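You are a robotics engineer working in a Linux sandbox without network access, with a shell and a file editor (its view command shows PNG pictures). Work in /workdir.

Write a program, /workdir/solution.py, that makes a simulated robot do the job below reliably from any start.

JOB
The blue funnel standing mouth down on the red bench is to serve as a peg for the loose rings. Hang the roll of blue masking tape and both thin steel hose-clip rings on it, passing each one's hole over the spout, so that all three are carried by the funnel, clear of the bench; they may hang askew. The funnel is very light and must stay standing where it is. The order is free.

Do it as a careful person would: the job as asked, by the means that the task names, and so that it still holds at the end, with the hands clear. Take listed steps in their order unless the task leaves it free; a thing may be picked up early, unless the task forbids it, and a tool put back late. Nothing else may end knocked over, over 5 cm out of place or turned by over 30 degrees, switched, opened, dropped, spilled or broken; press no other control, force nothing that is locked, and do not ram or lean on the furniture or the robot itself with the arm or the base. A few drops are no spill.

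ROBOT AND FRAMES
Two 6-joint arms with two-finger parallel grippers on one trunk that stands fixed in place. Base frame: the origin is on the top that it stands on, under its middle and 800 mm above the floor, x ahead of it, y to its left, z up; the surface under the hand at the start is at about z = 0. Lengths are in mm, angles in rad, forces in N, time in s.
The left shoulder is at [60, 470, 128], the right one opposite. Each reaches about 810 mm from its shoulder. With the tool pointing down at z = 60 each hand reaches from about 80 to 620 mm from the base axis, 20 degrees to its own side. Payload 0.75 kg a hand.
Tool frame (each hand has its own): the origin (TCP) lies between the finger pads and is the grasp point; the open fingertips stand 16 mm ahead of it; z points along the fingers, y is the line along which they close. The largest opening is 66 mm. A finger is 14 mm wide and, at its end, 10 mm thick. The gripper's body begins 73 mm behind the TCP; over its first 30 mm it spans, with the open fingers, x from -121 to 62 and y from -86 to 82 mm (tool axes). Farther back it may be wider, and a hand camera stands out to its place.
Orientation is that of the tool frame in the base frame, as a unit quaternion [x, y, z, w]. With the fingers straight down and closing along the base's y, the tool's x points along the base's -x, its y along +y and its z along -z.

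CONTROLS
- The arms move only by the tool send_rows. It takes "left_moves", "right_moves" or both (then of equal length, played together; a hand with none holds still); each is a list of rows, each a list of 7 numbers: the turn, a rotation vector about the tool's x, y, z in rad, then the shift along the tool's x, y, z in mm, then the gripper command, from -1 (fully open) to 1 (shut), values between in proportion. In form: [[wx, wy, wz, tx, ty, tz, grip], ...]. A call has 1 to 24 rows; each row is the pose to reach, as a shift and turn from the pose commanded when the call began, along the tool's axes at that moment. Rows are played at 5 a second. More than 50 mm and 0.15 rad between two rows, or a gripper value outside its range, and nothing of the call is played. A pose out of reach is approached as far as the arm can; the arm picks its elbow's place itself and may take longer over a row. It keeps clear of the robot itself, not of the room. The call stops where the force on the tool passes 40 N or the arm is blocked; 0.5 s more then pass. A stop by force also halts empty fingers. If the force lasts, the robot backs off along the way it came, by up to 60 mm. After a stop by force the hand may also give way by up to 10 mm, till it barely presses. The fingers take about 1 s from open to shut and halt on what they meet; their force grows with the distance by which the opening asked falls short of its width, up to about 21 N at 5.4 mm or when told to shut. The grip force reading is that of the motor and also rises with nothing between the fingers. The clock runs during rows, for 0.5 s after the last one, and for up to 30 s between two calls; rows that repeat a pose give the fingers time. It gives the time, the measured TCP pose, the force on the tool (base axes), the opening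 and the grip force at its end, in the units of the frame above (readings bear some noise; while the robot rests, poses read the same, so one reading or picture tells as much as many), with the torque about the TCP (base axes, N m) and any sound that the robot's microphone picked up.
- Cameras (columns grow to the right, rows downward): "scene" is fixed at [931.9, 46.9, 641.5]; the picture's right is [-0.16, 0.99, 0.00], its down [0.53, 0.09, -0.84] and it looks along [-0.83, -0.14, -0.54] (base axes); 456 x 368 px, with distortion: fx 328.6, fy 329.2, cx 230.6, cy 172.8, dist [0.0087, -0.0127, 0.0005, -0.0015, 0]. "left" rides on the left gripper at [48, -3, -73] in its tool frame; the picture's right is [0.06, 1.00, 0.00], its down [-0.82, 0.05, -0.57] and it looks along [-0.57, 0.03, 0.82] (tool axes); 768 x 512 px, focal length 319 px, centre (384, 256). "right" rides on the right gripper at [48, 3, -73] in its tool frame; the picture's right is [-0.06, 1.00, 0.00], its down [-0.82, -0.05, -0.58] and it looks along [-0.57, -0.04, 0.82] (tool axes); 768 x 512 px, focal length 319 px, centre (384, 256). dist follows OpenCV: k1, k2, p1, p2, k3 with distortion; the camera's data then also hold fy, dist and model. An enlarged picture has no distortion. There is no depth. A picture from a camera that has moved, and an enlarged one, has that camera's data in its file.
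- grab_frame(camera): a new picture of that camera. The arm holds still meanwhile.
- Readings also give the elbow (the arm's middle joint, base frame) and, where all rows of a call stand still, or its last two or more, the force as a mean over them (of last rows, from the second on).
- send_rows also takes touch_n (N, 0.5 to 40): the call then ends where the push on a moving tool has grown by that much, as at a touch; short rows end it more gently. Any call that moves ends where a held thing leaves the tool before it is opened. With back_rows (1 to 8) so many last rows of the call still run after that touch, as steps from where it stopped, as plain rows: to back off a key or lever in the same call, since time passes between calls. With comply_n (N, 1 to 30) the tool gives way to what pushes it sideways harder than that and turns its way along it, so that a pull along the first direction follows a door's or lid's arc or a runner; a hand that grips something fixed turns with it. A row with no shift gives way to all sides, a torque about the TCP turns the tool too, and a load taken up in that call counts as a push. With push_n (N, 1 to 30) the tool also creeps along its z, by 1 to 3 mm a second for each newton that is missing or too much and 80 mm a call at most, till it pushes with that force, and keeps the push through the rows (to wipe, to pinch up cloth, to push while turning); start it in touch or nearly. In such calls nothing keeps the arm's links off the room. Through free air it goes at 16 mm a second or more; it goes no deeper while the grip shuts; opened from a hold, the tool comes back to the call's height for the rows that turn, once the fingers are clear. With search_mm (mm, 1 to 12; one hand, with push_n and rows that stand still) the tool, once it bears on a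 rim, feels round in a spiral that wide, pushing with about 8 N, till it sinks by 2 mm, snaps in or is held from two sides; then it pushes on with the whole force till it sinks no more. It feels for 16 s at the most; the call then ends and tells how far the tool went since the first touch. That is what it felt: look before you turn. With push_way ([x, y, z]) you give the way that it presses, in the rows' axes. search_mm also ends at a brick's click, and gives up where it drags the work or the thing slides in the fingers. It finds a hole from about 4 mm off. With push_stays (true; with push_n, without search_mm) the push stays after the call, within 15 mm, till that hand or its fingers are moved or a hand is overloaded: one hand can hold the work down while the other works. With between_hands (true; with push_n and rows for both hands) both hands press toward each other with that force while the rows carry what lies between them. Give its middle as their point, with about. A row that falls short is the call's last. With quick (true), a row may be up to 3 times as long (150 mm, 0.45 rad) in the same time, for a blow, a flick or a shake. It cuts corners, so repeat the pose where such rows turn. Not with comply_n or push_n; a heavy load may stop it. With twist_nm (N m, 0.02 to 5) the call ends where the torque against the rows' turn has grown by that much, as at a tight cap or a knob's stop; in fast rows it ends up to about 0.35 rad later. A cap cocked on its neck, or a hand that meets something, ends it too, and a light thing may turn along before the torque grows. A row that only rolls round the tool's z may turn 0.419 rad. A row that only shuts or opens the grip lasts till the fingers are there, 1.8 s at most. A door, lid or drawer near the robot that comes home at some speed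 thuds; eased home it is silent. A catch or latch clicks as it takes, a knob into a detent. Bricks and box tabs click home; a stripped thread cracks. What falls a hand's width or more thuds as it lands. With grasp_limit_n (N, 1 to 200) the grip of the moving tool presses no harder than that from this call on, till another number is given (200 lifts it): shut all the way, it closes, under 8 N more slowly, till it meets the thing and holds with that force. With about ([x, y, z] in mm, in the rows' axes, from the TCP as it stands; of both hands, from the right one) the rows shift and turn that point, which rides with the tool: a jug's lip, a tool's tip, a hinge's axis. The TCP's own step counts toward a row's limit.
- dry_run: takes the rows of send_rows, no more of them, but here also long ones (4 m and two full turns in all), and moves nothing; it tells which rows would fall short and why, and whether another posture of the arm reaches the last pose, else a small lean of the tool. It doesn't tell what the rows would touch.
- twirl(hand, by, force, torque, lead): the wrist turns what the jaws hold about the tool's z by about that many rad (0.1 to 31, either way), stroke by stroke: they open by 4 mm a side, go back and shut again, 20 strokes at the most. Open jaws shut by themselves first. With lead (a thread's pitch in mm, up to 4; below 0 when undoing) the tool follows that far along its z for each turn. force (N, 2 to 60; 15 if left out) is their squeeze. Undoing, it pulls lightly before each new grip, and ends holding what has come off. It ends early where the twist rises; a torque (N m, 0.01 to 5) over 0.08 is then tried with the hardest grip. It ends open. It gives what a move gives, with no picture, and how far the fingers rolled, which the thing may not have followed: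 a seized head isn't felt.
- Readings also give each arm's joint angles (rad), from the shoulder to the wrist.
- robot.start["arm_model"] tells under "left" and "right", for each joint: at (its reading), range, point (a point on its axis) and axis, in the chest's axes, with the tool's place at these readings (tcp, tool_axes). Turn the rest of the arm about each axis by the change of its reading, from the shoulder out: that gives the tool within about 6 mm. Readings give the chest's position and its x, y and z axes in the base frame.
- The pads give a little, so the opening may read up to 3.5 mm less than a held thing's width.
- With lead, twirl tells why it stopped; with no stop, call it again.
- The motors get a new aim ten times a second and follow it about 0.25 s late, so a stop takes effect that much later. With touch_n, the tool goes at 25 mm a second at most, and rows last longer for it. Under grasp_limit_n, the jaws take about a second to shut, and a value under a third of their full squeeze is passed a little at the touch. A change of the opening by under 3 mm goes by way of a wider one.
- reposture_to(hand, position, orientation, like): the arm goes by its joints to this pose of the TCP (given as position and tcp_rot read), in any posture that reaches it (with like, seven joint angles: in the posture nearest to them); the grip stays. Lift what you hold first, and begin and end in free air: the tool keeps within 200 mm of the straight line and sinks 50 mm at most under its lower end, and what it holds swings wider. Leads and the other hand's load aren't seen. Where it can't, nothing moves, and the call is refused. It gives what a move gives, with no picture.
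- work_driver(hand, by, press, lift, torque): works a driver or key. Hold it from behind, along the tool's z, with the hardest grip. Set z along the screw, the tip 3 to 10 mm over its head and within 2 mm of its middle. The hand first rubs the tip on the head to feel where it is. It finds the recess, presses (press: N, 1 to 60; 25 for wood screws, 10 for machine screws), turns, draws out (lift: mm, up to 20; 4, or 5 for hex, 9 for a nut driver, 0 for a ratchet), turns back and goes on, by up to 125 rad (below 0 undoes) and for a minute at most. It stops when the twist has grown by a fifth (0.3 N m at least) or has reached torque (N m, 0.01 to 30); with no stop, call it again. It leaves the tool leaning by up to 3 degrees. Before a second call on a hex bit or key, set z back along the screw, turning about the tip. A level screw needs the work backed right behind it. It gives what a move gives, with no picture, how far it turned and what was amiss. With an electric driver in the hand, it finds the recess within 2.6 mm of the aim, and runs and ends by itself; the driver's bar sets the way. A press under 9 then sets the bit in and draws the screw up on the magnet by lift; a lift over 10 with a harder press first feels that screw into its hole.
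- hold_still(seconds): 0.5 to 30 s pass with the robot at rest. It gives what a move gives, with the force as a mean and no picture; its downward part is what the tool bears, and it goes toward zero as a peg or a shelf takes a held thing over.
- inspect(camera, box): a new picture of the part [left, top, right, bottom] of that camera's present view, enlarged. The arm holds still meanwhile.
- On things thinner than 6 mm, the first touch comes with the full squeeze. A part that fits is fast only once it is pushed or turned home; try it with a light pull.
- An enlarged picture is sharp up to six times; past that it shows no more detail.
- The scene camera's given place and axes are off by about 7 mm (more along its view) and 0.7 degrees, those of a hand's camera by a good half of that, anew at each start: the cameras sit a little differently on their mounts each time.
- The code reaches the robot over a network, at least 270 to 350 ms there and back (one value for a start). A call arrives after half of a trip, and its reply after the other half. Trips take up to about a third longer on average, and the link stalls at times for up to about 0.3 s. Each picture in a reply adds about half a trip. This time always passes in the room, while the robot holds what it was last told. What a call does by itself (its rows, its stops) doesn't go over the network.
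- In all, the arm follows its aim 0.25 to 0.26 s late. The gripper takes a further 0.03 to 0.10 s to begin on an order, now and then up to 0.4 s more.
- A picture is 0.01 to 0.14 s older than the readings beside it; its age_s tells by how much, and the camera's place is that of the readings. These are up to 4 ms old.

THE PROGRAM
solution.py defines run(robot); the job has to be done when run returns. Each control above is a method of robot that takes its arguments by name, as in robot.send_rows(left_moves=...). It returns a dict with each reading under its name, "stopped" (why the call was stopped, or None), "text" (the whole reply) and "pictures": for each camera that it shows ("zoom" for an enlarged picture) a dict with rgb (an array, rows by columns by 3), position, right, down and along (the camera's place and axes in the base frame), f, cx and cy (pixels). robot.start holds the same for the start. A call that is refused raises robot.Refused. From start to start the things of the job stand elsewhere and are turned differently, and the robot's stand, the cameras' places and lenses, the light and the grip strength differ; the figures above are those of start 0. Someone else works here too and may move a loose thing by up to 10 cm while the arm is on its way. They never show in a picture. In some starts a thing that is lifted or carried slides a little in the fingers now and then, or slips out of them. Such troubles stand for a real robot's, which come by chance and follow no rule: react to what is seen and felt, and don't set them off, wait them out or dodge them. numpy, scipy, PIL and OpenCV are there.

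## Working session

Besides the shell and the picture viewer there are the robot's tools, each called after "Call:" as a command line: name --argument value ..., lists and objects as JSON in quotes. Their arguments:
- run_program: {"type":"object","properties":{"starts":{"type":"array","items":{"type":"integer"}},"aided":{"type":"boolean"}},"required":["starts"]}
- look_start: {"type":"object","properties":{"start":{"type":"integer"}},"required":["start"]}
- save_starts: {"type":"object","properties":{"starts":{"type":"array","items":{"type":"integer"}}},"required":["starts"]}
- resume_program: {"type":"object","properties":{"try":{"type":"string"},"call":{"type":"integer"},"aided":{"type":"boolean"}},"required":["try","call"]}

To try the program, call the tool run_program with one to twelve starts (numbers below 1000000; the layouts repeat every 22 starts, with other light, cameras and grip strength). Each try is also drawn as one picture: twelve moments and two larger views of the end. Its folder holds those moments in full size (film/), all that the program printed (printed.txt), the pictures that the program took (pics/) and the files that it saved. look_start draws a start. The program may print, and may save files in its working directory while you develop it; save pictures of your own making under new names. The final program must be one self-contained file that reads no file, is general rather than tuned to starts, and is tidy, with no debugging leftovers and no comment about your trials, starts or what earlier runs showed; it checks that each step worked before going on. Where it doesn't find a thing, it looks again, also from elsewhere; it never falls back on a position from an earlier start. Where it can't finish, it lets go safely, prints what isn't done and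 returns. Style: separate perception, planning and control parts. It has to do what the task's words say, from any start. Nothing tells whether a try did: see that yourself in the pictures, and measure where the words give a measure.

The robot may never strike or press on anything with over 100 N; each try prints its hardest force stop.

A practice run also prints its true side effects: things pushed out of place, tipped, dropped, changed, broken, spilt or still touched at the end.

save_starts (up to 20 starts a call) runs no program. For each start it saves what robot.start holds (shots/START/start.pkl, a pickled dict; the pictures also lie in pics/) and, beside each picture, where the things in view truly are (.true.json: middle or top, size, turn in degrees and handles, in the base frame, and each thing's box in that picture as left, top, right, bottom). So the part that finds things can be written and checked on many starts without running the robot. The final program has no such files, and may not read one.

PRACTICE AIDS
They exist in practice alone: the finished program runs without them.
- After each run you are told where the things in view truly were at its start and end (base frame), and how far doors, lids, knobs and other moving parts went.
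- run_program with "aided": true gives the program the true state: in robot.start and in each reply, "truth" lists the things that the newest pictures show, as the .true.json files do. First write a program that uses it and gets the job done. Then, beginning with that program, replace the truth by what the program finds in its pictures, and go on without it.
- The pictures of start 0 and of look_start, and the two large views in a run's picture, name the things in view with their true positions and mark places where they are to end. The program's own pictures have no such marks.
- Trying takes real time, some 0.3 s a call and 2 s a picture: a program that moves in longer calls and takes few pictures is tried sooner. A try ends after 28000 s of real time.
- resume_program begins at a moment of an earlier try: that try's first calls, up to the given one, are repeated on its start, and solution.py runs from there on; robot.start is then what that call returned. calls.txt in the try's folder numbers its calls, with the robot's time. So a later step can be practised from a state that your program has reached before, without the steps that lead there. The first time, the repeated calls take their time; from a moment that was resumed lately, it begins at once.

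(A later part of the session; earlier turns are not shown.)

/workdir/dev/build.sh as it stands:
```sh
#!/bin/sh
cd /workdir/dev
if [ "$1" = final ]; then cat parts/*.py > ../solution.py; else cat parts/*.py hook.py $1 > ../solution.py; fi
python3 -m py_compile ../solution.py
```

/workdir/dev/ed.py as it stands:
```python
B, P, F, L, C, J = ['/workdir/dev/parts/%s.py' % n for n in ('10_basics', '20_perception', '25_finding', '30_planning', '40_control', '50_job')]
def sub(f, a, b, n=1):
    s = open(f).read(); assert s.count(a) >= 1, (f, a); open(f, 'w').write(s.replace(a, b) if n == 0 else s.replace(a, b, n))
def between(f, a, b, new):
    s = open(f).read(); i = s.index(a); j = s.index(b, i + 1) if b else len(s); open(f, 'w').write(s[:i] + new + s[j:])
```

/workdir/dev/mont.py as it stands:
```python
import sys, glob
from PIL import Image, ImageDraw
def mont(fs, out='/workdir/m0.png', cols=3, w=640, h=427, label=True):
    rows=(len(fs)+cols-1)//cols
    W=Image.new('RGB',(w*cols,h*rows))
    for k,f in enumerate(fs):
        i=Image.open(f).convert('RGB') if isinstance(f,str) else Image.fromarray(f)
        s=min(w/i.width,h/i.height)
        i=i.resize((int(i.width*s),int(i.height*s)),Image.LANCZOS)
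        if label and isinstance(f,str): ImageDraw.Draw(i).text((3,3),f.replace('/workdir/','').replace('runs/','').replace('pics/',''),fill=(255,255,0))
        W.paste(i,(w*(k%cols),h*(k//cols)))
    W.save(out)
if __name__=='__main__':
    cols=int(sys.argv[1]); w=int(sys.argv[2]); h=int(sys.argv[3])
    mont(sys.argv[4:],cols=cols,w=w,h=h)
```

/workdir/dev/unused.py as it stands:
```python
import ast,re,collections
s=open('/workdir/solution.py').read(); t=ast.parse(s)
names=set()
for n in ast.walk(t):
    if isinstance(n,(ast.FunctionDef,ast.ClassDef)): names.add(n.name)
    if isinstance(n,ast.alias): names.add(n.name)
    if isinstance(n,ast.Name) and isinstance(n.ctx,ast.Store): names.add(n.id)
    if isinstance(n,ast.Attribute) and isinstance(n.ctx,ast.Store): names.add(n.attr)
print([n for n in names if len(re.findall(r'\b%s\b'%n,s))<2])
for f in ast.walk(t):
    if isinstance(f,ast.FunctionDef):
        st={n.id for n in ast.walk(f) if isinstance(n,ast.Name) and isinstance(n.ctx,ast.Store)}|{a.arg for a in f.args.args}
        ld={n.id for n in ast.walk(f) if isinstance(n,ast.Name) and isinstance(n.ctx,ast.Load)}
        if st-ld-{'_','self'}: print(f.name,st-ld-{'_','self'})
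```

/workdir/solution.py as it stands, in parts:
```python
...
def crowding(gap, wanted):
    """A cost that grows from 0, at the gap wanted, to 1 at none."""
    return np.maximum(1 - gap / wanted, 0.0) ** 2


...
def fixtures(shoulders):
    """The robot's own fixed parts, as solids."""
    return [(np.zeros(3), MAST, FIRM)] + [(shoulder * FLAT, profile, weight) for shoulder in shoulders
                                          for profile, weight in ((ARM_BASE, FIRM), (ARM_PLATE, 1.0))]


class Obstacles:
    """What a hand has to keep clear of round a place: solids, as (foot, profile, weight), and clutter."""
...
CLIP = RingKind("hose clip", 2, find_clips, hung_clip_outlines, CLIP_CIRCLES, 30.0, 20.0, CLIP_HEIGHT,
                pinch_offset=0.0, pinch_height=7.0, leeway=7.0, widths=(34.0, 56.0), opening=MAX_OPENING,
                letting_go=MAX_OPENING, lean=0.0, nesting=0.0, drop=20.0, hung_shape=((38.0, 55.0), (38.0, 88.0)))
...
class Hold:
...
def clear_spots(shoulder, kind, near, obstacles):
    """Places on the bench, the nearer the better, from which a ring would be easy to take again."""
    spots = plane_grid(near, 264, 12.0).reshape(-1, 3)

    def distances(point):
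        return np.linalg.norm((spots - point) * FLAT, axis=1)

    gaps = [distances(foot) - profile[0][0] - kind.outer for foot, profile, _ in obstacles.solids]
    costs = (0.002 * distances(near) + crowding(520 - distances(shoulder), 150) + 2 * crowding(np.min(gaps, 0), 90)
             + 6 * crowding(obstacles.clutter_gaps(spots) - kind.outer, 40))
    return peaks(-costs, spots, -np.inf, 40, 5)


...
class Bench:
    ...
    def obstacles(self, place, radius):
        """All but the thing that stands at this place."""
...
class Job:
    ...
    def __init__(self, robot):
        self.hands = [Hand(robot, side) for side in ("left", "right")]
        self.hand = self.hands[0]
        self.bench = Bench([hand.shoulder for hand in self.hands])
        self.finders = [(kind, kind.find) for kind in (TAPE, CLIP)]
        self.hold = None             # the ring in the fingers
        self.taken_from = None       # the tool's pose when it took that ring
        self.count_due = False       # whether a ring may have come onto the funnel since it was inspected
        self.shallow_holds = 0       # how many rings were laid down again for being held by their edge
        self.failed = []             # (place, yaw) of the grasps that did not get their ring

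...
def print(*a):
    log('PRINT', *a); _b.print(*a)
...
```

```bash
cd /workdir/dev; cp -r parts parts_049; ./build.sh final; python3 unused.py; awk 'length>120' ../solution.py; wc -l ../solution.py; grep -n -i -E 'truth|aided|open\(|pickle|debug|todo|trial|start [0-9]|sleep|import ' ../solution.py; sed -n 176,182p ../runs/049_start105/log.txt | cut -c1-150
```

```text
['__matmul__', 'numpy']
clip_outlines {'eye'}
hung_clip_outlines {'eye'}
1825 ../solution.py
6:import re
7:from copy import copy
8:from dataclasses import dataclass, replace
9:from functools import partial
10:from itertools import product
11:from operator import attrgetter, itemgetter
12:from typing import Callable
14:import cv2
15:import numpy as np
16:from scipy.optimize import least_squares
17:from scipy.spatial.transform import Rotation
  #68 look 25 zoom
     fit held s=0.23 at [185.2 277.2  88.3] tilt [-7.7 -2.4] | in tool [-4.2 46.  24.7] [0.1 0.2]
  #69 rows l n=11 d=[ 5.7 -5.6 56. ] t=181.0 p=[140.4 265.6  57.8] w=16.0 F=[-4. -1. 21.] 
      truth funnel [199. 275.  63.] t0
      truth masking tape [187. 273.  54.] t9
     err [ 4.2 -0.5  2.7] [-0.6 -1.   0.4]
> let_go
```

View /workdir/runs/049_start105/film.png

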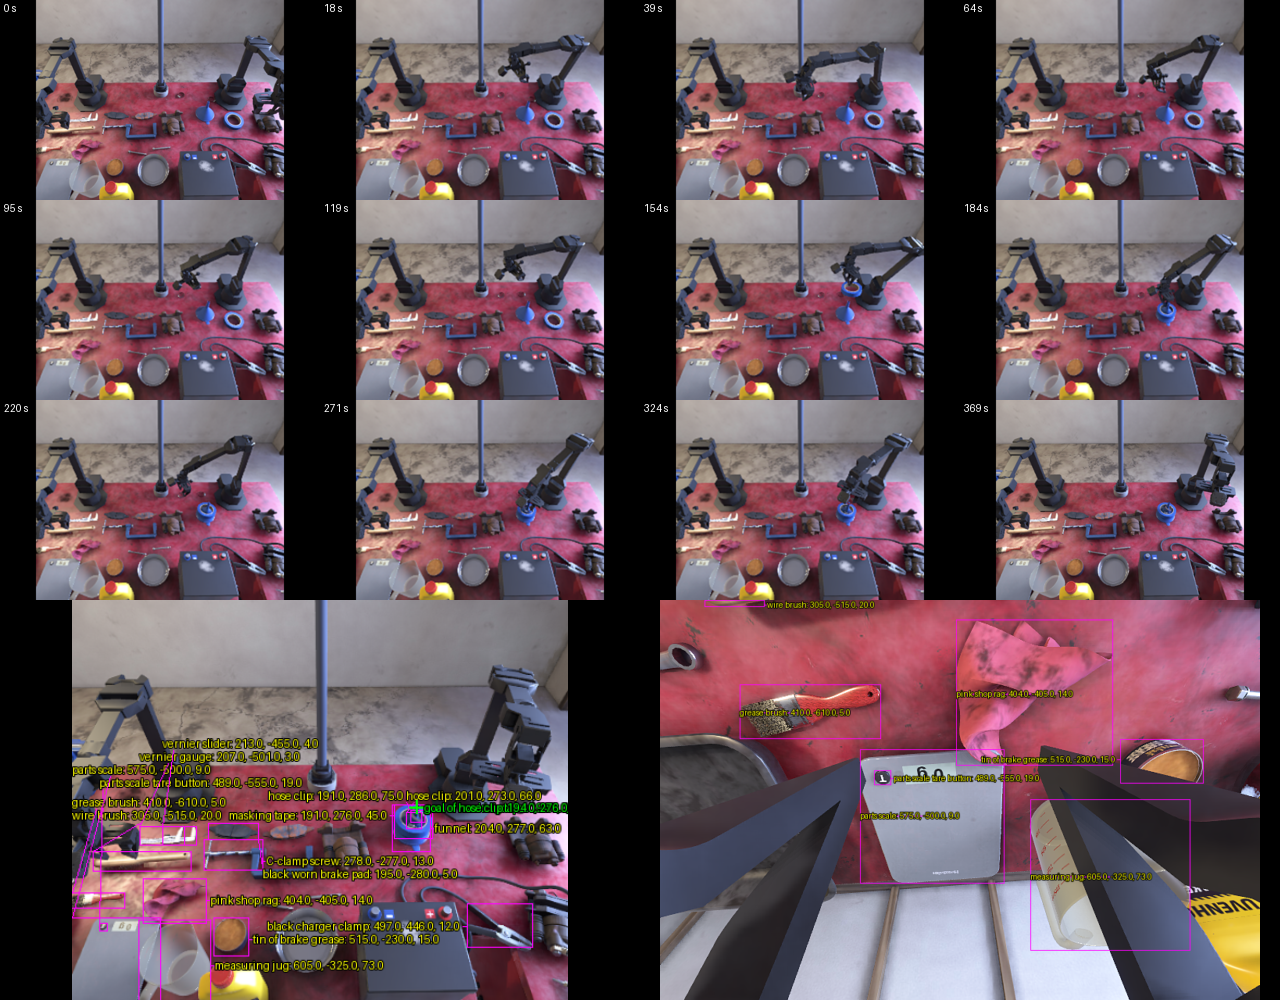

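```bash
cd /workdir/dev; cat > /tmp/e.py <<'EOF'
from ed import *
sub(L, '''    gaps = [distances(foot) - profile[0][0] - kind.outer for foot, profile, _ in obstacles.solids]
    costs = (0.002 * distances(near) + crowding(520 - distances(shoulder), 150) + 2 * crowding(np.min(gaps, 0), 90)
''', '''    gaps = np.min([distances(foot) - profile[0][0] for foot, profile, _ in obstacles.solids], 0, initial=np.inf)
    costs = (0.002 * distances(near) + crowding(520 - distances(shoulder), 150) + 2 * crowding(gaps - kind.outer, 90)
''')
sub(J, "# (place, yaw) of the grasps that did not get their ring", "# (place, yaw) of the attempts that did not get their ring; None if no yaw would do")
EOF
PYTHONPATH=. python3 /tmp/e.py; ./build.sh final; awk 'length>120' ../solution.py; cat > /tmp/t.py <<'EOF'
from common import *
SH=np.array([60,470,128.])
class NoClutter:
    def gaps(s,p,r): return lambda pts: np.full(len(pts),100.)
for p in ([900,0,0.],[150,200,0.]):
    ob=Obstacles(fixtures([SH,SH*[1,-1,1]]),NoClutter(),np.array(p),30)
    print(len(ob.solids), clear_spots(SH,CLIP,np.array(p),ob)[:2])
EOF
PYTHONPATH=. python3 /tmp/t.py; ./build.sh final; tail -5 ../solution.py; md5sum ../solution.py
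```

```text
            print(f"{state}: {kind.name}, {bench.hung[kind]} of {kind.wanted} seen hanging on the funnel.")


def run(robot):
    Job(robot).run()
2461a95139293ff400b786e959ce7193  ../solution.pyTraceback (most recent call last):
  File "/tmp/t.py", line 1, in <module>
    from common import *
  File "/workdir/dev/common.py", line 4, in <module>
    for f in sorted(glob.glob('/workdir/dev/parts/[1-3]*.py')): exec(compile(open(f).read(),f,'exec'))
                                                                ~~~~^^^^^^^^^^^^^^^^^^^^^^^^^^^^^^^^^^
  File "/workdir/dev/parts/10_basics.py", line 14, in <module>
    import cv2
ModuleNotFoundError: No module named 'cv2'
```

```bash
cd /workdir/dev; cp /tmp/t.py t49.py; python3 t49.py; md5sum ../solution.py
```

```text
0 [array([636., 264.,   0.]), array([636., 216.,   0.])]
3 [array([150., 200.,   0.]), array([126., 164.,   0.])]
2461a95139293ff400b786e959ce7193  ../solution.py
```

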